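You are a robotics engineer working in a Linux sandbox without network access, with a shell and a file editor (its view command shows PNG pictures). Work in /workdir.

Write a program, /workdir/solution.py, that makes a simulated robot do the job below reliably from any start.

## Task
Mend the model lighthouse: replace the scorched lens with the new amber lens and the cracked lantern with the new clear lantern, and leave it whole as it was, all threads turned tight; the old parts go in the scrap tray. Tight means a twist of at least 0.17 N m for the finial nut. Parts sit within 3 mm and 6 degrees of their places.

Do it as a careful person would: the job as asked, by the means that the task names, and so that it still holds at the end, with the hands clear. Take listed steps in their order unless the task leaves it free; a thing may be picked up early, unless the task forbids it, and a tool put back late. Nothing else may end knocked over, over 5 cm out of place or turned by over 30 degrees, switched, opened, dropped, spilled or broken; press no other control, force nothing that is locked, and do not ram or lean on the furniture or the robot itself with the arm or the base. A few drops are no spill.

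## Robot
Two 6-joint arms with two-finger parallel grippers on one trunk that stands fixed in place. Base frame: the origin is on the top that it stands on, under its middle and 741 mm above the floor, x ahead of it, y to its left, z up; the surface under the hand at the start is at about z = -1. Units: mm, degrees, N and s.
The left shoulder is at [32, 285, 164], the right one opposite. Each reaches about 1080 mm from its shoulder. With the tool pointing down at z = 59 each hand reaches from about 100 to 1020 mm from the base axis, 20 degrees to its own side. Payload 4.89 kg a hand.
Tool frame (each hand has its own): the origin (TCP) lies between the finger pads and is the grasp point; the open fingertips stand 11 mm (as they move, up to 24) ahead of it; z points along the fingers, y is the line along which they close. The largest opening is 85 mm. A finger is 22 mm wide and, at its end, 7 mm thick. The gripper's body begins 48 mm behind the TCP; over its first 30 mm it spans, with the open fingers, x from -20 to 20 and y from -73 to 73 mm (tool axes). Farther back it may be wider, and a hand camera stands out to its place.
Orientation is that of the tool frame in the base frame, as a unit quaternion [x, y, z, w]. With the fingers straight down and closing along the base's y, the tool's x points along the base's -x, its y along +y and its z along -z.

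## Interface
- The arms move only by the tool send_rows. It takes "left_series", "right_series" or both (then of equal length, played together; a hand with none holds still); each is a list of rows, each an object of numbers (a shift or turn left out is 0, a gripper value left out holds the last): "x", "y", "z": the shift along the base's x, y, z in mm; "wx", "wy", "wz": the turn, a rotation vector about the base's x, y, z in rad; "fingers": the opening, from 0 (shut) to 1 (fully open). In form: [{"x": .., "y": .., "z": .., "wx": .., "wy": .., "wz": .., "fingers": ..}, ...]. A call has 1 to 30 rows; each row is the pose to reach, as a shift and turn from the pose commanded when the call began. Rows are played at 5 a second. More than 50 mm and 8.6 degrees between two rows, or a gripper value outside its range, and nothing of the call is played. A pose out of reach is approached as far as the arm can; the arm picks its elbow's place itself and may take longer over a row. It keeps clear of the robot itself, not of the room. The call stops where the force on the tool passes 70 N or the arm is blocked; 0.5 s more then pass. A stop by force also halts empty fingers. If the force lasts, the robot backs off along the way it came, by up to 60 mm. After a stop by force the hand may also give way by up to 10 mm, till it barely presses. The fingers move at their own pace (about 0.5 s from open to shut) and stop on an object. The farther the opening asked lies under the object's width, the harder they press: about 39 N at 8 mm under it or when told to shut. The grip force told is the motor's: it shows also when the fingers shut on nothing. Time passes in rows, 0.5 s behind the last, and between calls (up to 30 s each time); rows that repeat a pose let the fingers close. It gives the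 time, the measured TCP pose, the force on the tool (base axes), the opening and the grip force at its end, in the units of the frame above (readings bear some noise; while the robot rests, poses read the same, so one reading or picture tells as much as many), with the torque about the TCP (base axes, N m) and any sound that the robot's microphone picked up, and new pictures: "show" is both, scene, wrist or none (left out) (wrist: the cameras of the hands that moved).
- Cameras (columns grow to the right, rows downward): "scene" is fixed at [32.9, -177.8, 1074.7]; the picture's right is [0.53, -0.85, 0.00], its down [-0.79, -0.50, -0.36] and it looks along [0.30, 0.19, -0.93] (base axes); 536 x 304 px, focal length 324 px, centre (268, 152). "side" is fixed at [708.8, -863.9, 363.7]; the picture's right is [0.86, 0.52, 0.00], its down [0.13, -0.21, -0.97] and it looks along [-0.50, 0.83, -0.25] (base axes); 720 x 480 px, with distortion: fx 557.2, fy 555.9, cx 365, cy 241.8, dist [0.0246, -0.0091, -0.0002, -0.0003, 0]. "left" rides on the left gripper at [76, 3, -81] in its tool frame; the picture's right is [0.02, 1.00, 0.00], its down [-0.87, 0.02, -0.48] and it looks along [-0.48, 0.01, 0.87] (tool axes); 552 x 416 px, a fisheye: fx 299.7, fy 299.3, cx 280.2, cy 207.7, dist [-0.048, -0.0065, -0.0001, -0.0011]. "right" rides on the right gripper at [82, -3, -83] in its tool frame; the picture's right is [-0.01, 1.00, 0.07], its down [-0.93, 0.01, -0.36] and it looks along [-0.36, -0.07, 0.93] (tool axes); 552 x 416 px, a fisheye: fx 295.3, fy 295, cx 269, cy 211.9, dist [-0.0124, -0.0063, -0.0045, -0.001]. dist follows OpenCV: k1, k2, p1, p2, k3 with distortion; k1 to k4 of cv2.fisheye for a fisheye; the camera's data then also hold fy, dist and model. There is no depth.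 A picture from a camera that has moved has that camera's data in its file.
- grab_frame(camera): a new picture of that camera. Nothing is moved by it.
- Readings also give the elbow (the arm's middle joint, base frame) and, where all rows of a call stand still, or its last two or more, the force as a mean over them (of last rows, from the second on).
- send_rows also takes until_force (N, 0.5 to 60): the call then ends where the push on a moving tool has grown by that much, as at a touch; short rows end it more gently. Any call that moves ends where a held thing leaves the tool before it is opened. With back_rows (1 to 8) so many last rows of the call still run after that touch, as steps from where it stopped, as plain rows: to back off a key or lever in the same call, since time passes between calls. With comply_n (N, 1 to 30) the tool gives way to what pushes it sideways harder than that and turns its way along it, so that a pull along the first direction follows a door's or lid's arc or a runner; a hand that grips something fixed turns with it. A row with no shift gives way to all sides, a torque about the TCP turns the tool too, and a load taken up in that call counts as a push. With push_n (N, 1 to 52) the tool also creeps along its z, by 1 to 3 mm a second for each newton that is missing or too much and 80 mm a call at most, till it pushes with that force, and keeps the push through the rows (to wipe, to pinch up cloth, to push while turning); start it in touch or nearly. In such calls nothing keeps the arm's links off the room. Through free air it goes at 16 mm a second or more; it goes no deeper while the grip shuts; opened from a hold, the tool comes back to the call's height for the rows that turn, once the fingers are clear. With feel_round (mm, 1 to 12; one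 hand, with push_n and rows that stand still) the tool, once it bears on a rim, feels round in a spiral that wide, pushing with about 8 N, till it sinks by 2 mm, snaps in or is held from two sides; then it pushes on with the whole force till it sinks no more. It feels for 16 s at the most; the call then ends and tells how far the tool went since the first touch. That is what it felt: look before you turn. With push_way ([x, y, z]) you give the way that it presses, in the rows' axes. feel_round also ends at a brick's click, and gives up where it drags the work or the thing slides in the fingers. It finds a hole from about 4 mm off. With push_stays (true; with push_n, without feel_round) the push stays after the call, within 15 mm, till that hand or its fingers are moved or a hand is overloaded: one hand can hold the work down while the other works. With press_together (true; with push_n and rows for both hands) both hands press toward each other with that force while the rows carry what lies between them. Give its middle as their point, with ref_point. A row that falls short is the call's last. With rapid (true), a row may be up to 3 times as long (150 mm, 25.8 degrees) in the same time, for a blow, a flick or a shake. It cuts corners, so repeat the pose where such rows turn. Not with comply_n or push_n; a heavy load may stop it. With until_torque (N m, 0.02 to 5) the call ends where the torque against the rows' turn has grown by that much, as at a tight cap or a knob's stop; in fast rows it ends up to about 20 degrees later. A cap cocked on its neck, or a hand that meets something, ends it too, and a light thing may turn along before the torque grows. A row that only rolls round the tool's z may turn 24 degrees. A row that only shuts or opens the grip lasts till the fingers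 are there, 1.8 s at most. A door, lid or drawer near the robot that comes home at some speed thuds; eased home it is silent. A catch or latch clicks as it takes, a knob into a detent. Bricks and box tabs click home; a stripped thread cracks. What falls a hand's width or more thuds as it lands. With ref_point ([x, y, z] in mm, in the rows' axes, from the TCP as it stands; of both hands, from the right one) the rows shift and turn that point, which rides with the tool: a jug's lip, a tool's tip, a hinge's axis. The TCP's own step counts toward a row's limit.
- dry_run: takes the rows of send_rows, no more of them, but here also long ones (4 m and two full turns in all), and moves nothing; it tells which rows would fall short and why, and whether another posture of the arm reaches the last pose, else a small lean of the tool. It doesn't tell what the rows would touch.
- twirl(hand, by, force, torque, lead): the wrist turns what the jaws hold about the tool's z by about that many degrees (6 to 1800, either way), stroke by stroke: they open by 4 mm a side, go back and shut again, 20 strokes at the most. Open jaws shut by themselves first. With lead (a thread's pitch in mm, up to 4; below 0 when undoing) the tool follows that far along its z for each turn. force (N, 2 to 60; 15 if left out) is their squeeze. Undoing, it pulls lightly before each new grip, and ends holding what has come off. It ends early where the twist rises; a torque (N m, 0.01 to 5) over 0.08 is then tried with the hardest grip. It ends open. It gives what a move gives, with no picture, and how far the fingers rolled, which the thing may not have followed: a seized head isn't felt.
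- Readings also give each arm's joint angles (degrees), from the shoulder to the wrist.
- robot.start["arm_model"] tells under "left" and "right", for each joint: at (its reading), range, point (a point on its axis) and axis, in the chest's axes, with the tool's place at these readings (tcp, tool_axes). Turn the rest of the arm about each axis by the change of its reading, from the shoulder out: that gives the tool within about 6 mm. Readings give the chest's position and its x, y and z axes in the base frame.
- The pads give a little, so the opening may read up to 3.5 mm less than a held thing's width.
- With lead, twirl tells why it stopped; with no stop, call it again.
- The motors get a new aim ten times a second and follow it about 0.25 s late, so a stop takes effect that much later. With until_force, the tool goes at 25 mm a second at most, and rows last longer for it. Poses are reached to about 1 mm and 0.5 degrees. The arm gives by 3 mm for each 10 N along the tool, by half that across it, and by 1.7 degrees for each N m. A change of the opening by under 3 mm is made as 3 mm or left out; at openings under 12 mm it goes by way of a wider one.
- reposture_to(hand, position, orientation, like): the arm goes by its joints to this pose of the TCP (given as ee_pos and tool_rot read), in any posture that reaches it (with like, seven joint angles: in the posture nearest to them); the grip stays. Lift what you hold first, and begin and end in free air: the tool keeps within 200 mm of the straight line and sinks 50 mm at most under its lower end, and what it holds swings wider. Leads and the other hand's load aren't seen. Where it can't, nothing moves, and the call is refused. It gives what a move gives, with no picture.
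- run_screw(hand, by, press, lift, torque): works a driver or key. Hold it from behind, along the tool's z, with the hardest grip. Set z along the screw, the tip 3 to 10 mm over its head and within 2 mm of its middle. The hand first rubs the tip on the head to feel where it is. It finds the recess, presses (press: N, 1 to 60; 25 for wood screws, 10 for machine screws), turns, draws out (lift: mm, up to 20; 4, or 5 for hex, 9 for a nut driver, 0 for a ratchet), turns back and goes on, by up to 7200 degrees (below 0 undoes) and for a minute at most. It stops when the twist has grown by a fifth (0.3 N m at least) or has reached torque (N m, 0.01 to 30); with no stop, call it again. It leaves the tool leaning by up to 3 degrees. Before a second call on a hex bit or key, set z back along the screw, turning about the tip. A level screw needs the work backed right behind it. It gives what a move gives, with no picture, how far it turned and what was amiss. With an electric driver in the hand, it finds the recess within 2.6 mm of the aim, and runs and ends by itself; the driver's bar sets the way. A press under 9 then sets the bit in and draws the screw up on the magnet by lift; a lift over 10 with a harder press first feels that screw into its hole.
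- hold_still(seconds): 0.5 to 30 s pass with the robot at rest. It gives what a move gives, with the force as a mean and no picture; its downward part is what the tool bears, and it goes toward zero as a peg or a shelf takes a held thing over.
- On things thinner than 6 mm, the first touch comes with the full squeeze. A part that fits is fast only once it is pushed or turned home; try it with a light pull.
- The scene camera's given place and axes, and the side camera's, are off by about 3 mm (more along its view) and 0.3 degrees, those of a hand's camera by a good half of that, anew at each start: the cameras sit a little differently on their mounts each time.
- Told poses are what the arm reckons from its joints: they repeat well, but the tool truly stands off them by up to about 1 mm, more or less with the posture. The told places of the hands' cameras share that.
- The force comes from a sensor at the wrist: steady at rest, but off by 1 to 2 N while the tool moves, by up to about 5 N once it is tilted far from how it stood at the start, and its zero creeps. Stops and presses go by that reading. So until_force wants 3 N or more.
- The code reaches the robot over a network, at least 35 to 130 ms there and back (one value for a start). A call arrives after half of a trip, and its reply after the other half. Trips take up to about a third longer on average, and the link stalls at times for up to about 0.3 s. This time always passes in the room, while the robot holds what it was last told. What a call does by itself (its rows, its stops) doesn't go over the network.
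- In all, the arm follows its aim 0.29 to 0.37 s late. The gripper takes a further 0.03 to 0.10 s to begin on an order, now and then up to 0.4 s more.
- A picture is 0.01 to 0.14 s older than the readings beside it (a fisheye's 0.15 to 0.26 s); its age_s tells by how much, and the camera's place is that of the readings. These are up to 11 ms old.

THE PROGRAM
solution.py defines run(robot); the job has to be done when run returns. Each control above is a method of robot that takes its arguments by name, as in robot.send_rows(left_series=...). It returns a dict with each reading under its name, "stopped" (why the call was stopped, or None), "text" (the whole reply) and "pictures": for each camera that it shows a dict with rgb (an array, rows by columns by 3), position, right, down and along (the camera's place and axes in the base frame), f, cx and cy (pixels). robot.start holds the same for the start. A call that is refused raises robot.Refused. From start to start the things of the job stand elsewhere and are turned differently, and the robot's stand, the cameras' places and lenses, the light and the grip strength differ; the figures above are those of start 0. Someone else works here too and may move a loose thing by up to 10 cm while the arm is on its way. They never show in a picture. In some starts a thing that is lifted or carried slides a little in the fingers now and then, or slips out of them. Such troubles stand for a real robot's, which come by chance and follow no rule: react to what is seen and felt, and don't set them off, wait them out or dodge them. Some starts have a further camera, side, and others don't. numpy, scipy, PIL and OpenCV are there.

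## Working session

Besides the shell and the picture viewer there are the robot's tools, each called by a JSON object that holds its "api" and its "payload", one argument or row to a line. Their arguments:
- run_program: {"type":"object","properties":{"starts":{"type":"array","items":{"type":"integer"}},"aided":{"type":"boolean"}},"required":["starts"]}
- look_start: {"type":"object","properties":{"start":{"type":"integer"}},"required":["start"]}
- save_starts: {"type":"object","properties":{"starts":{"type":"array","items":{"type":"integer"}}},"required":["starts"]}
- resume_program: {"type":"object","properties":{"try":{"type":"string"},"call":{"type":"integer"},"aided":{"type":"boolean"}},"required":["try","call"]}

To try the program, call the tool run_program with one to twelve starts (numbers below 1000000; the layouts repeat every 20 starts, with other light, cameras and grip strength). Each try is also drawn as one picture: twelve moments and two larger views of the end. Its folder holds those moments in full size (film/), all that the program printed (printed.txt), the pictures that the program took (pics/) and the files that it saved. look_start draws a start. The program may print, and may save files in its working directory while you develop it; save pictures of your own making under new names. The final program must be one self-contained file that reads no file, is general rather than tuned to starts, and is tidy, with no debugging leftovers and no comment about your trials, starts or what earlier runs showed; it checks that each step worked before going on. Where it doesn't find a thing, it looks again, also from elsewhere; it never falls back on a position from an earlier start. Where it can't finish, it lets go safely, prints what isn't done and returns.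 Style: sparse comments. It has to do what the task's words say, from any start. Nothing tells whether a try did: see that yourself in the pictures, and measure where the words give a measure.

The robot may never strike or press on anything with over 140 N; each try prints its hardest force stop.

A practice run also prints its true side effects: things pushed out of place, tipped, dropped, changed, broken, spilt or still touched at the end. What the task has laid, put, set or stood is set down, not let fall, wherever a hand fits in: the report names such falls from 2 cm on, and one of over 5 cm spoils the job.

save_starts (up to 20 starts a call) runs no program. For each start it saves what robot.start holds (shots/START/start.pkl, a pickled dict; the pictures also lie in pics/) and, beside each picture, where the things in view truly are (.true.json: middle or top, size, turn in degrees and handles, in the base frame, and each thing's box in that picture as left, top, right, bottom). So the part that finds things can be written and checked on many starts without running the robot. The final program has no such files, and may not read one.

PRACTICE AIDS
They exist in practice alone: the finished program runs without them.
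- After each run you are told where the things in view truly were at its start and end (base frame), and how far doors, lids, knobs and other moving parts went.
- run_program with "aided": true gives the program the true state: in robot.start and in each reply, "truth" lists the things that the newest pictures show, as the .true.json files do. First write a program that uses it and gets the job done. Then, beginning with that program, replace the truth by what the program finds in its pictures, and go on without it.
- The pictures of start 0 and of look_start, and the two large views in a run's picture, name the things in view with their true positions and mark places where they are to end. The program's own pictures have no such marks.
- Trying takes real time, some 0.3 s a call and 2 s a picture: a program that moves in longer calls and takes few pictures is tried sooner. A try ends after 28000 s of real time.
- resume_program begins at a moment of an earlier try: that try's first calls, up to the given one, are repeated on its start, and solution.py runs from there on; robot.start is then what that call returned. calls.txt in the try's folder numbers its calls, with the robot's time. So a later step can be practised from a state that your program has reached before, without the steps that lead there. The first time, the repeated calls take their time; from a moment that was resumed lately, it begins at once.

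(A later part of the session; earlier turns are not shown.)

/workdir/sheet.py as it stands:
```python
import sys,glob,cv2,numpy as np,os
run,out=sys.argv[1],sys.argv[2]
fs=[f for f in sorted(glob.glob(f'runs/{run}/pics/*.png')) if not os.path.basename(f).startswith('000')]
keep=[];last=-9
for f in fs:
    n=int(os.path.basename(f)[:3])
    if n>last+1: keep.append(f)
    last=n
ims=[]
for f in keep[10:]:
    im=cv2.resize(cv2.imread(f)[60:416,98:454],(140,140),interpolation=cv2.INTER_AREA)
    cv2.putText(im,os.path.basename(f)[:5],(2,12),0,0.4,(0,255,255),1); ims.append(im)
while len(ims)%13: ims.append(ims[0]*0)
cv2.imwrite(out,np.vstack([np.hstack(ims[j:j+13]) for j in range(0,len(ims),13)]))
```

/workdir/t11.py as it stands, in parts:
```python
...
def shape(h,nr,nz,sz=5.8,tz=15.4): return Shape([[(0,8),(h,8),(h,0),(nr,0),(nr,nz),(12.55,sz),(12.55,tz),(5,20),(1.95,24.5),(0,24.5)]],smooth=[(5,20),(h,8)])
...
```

View /workdir/s144.png

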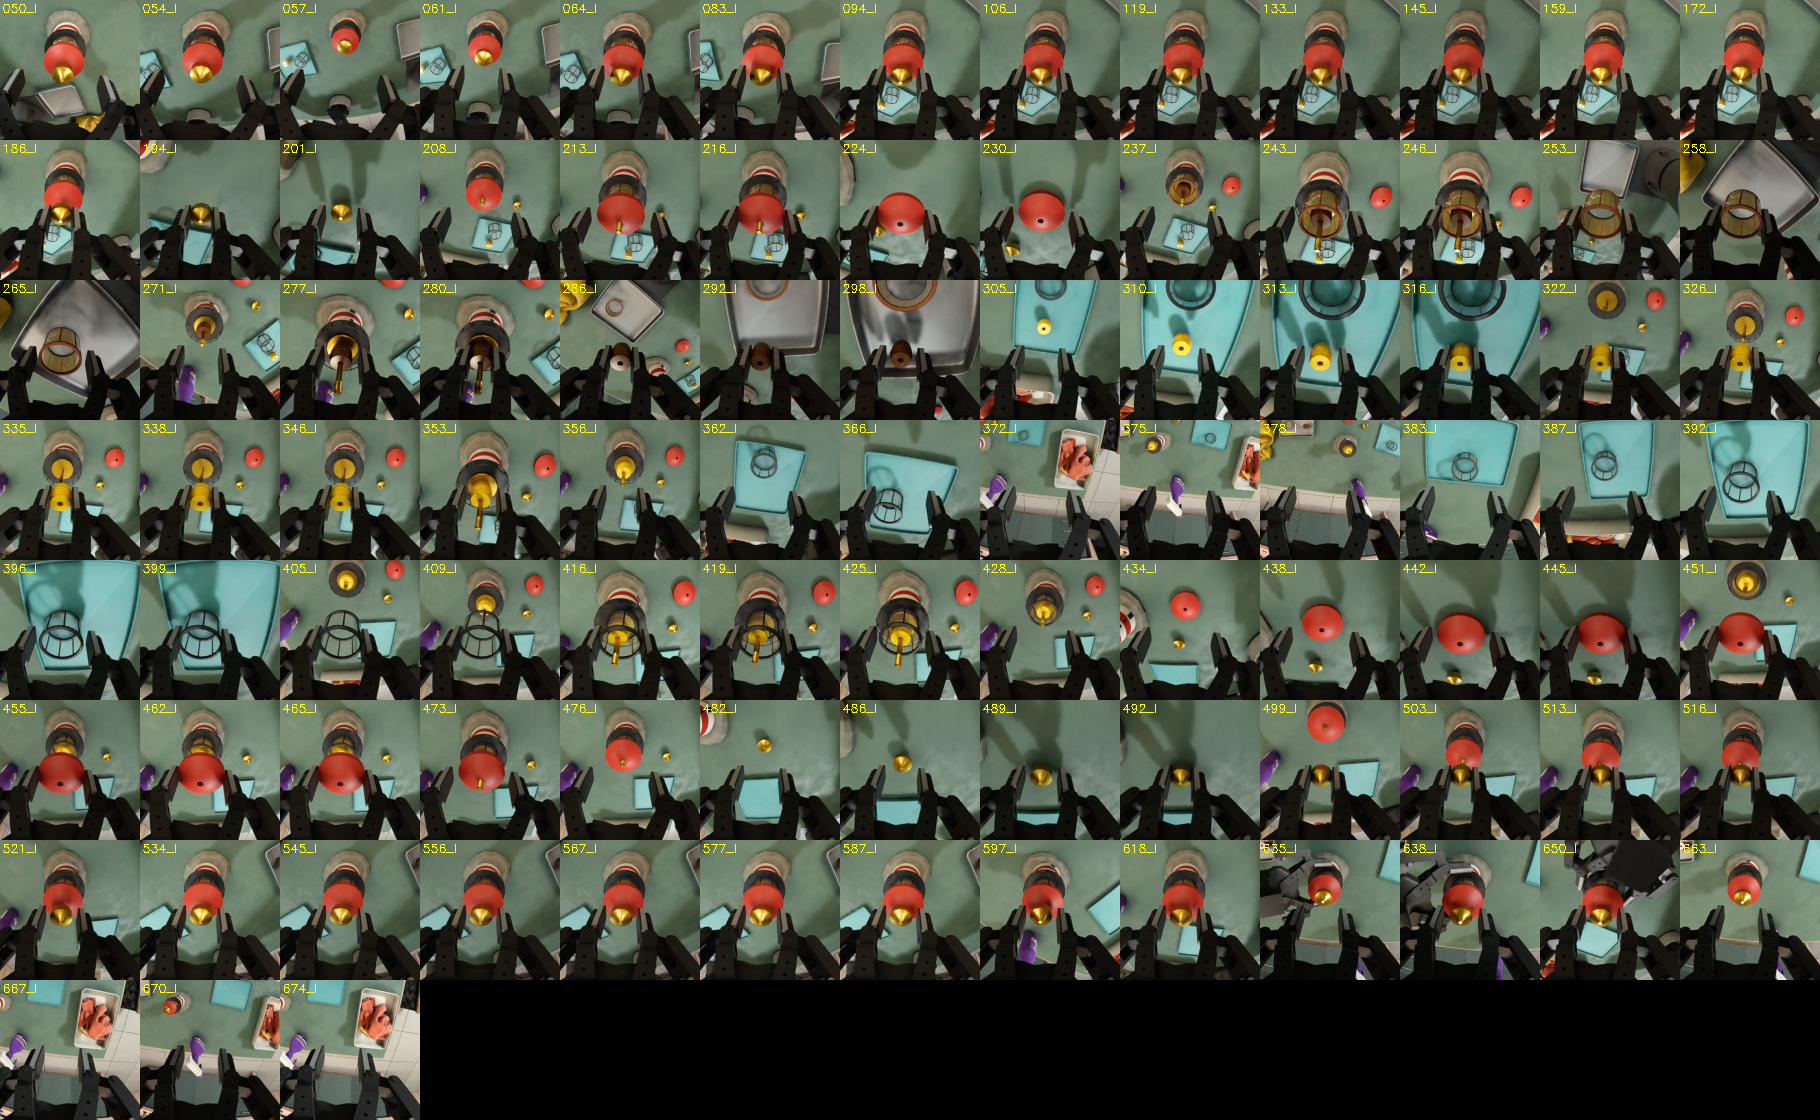

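View /workdir/s136.png

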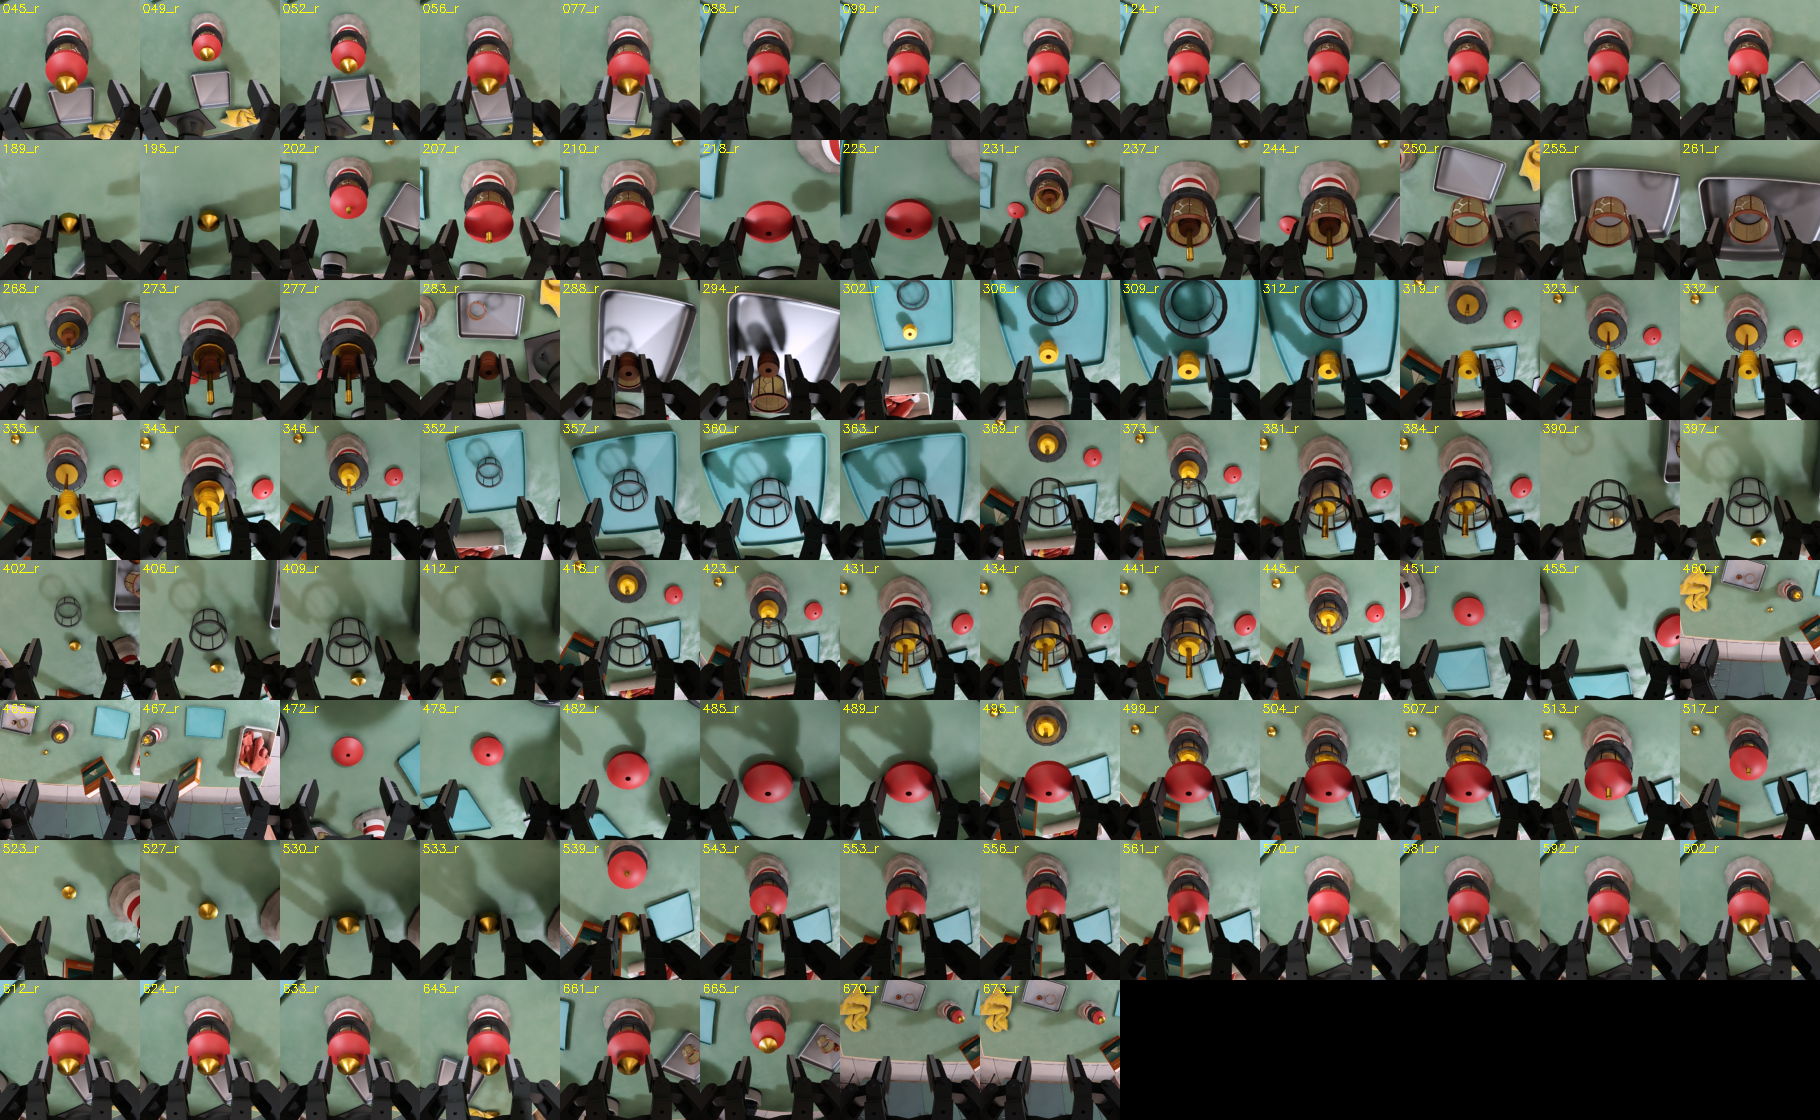

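View /workdir/s131.png

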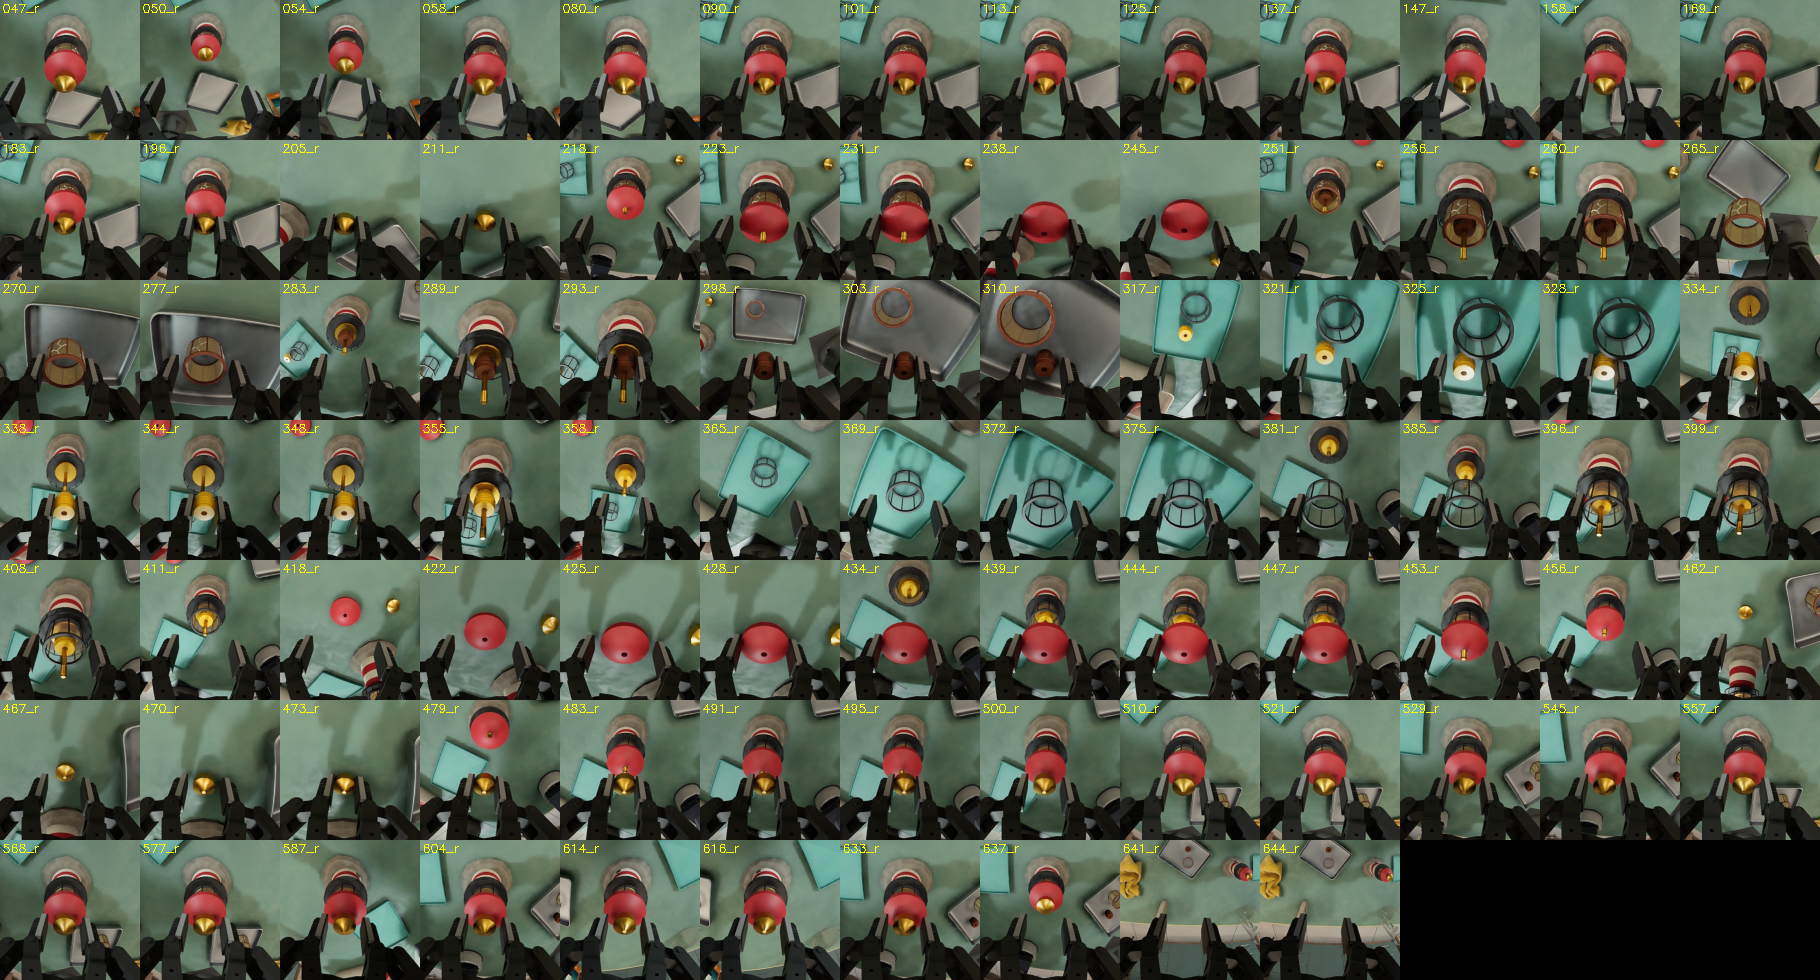

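View /workdir/s134.png

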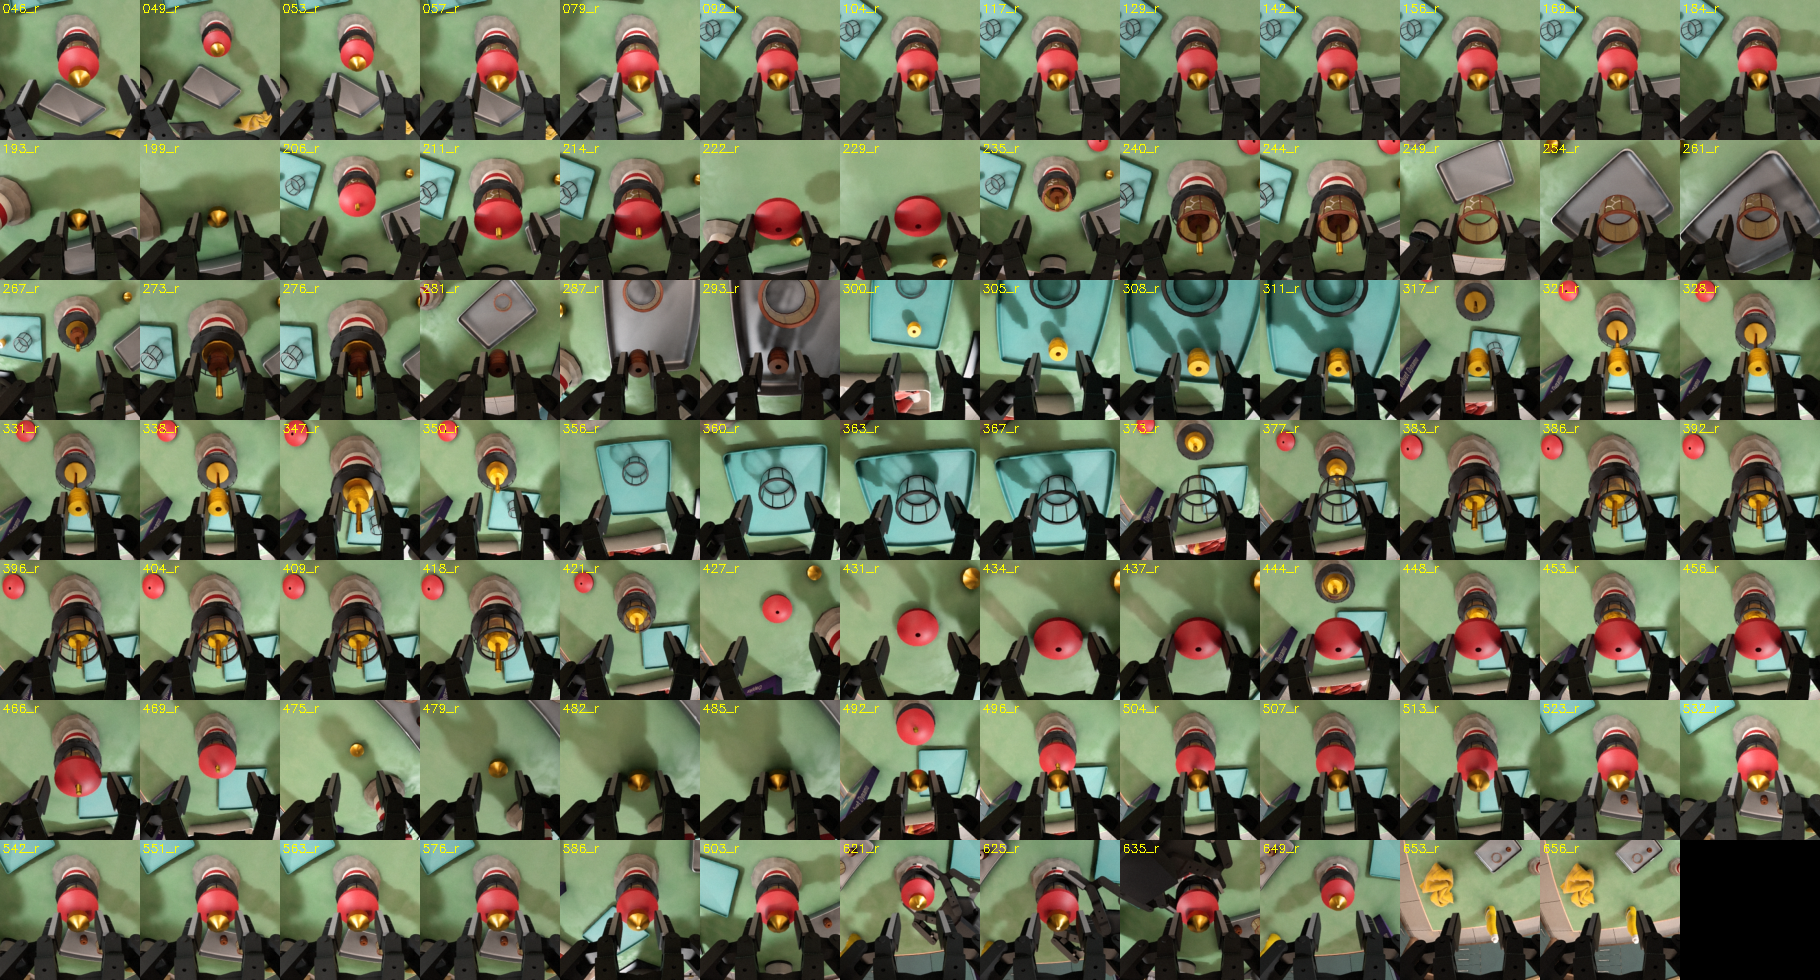

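View /workdir/s139.png

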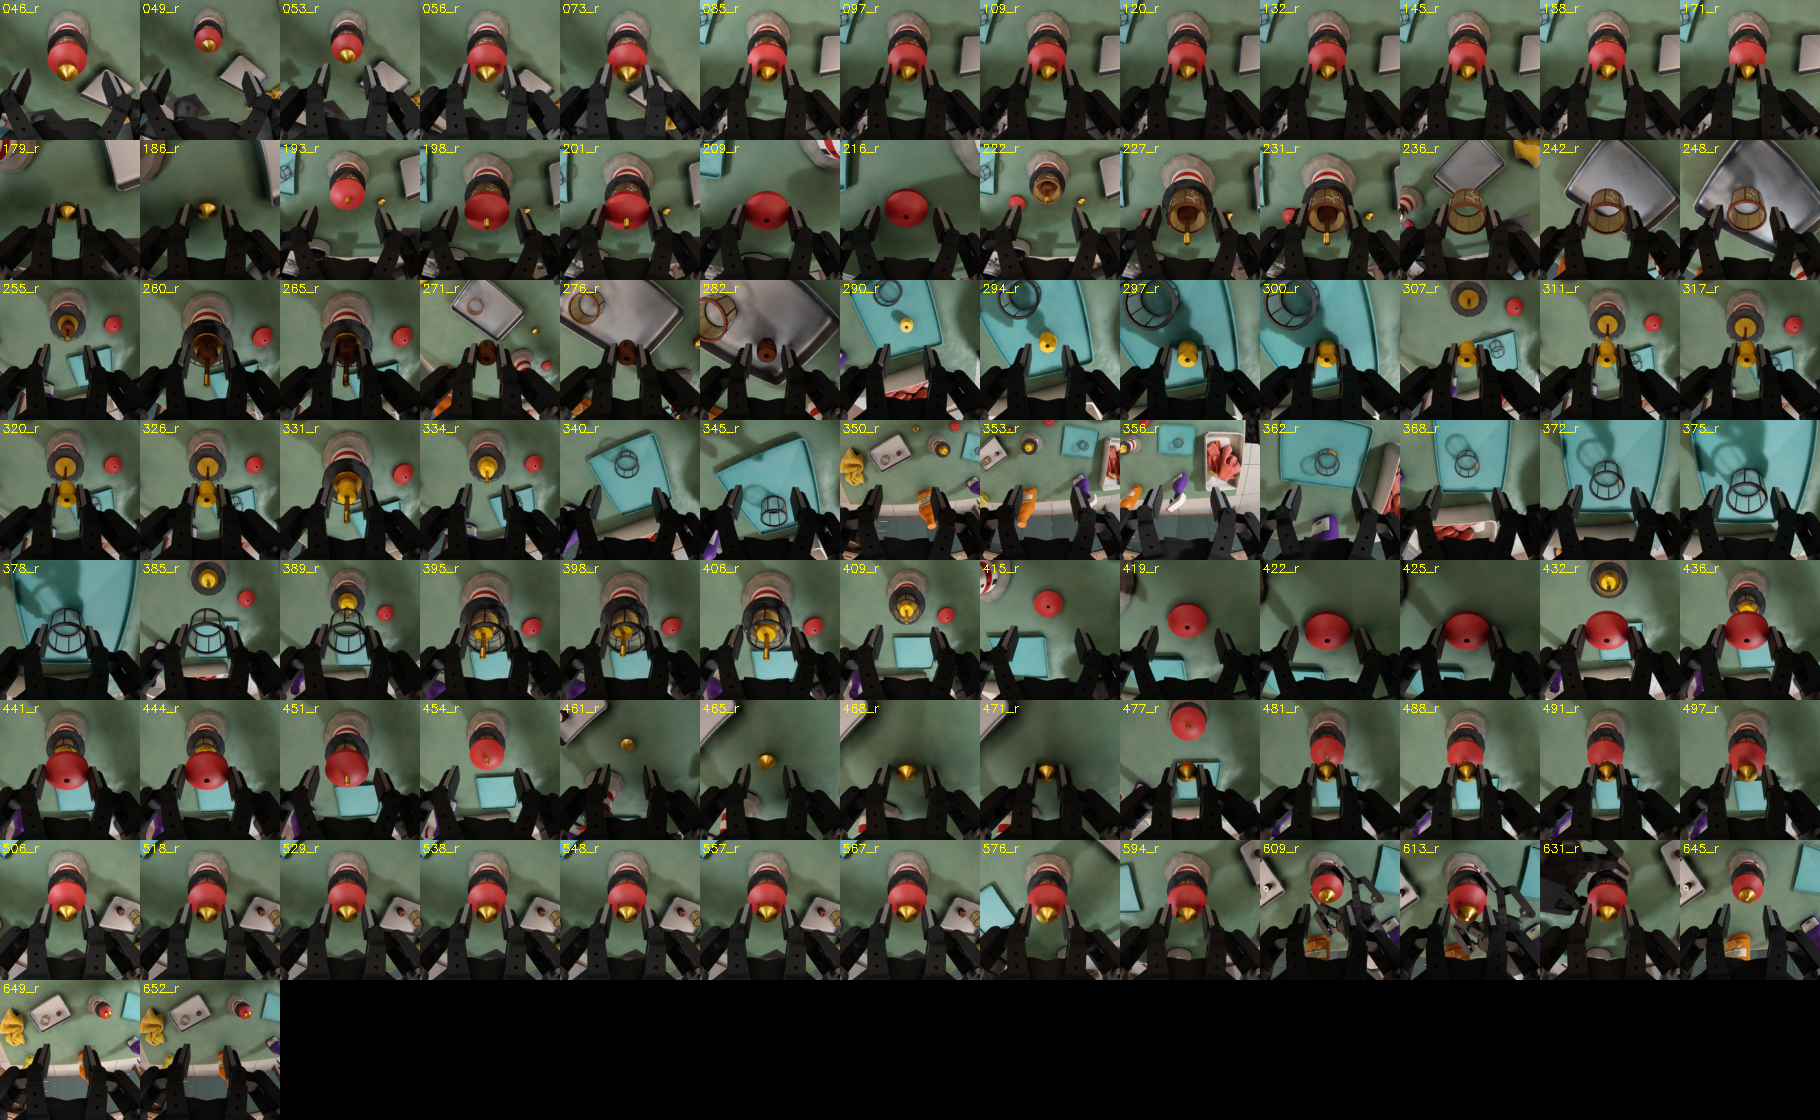

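View /workdir/s143.png

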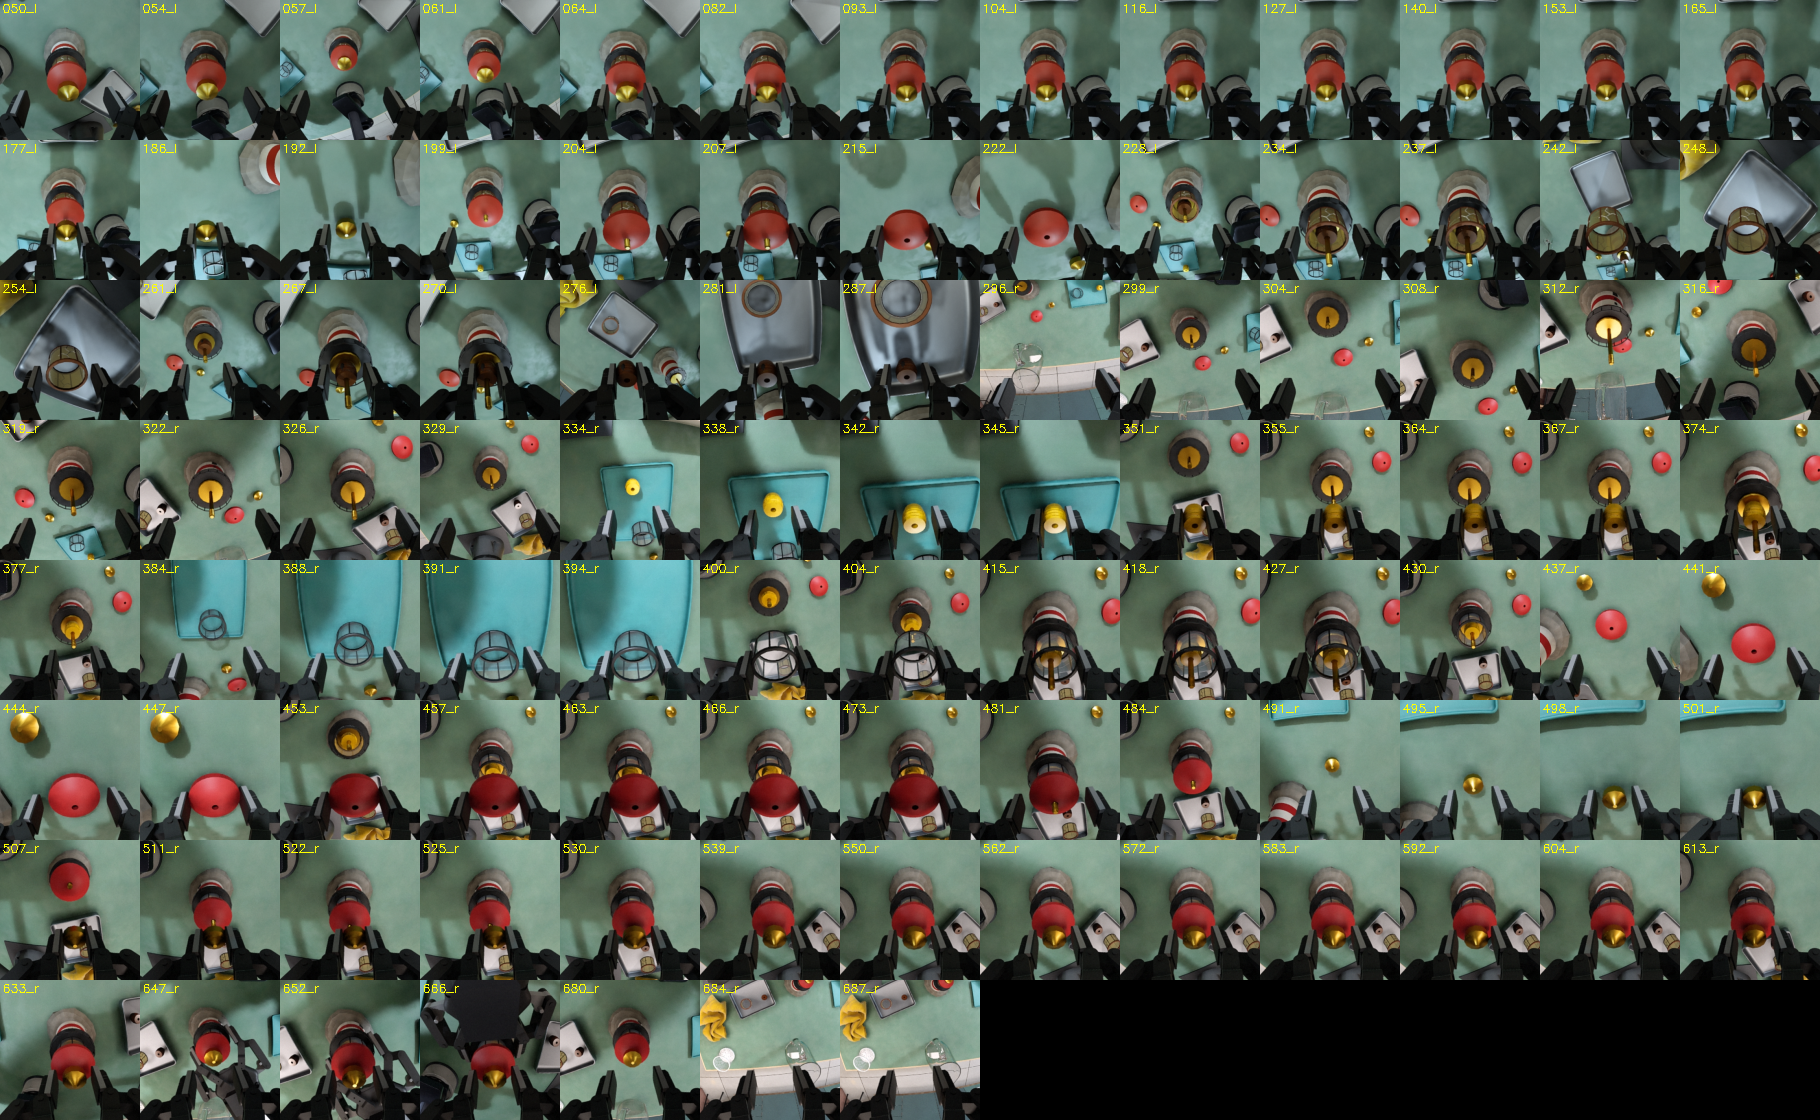

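```bash
cd /workdir && for s in 071_start130 071_start132 071_start133 072_start135 072_start137; do python sheet.py $s s${s: -3}.png; done; python - <<'E'
import cv2,numpy as np
def cat(names,out):
    ims=[cv2.imread(f's{n}.png') for n in names]
    ims=[np.vstack([i,np.full((14,i.shape[1],3),255,np.uint8)]) for i in ims]
    im=np.vstack(ims); cv2.imwrite(out,cv2.resize(im,None,fx=0.8,fy=0.8,interpolation=cv2.INTER_AREA))
cat([138,140],'sa.png'); cat([130,132],'sb.png'); cat([133,135],'sc.png')
E
cmp solution.py runs/072_start144/solution.py && cmp solution.py runs/071_start130/solution.py && echo "solution.py is the tested file"; grep -n "#" solution.py; head -12 solution.py
```

```text
solution.py is the tested file
347:# Cues: how much each pixel looks like a thing, with colours taken against the table's.
1171:        self.bench.bad_grasps.append(pose)  # until it has worked
1317:        # A touch beside the hole tells how far the part really is from the camera.
1492:                # A nut that has caught at the start of the thread is run in before it is undone.
"""Mends the model lighthouse: swaps its lens and lantern and tightens the finial nut."""
from dataclasses import dataclass, replace
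from functools import cached_property
from itertools import chain, islice, product

import cv2
import numpy as np
from scipy import ndimage
from scipy.spatial.transform import Rotation

UP = np.array([0.0, 0.0, 1.0])
LEVEL = Rotation.identity()
```

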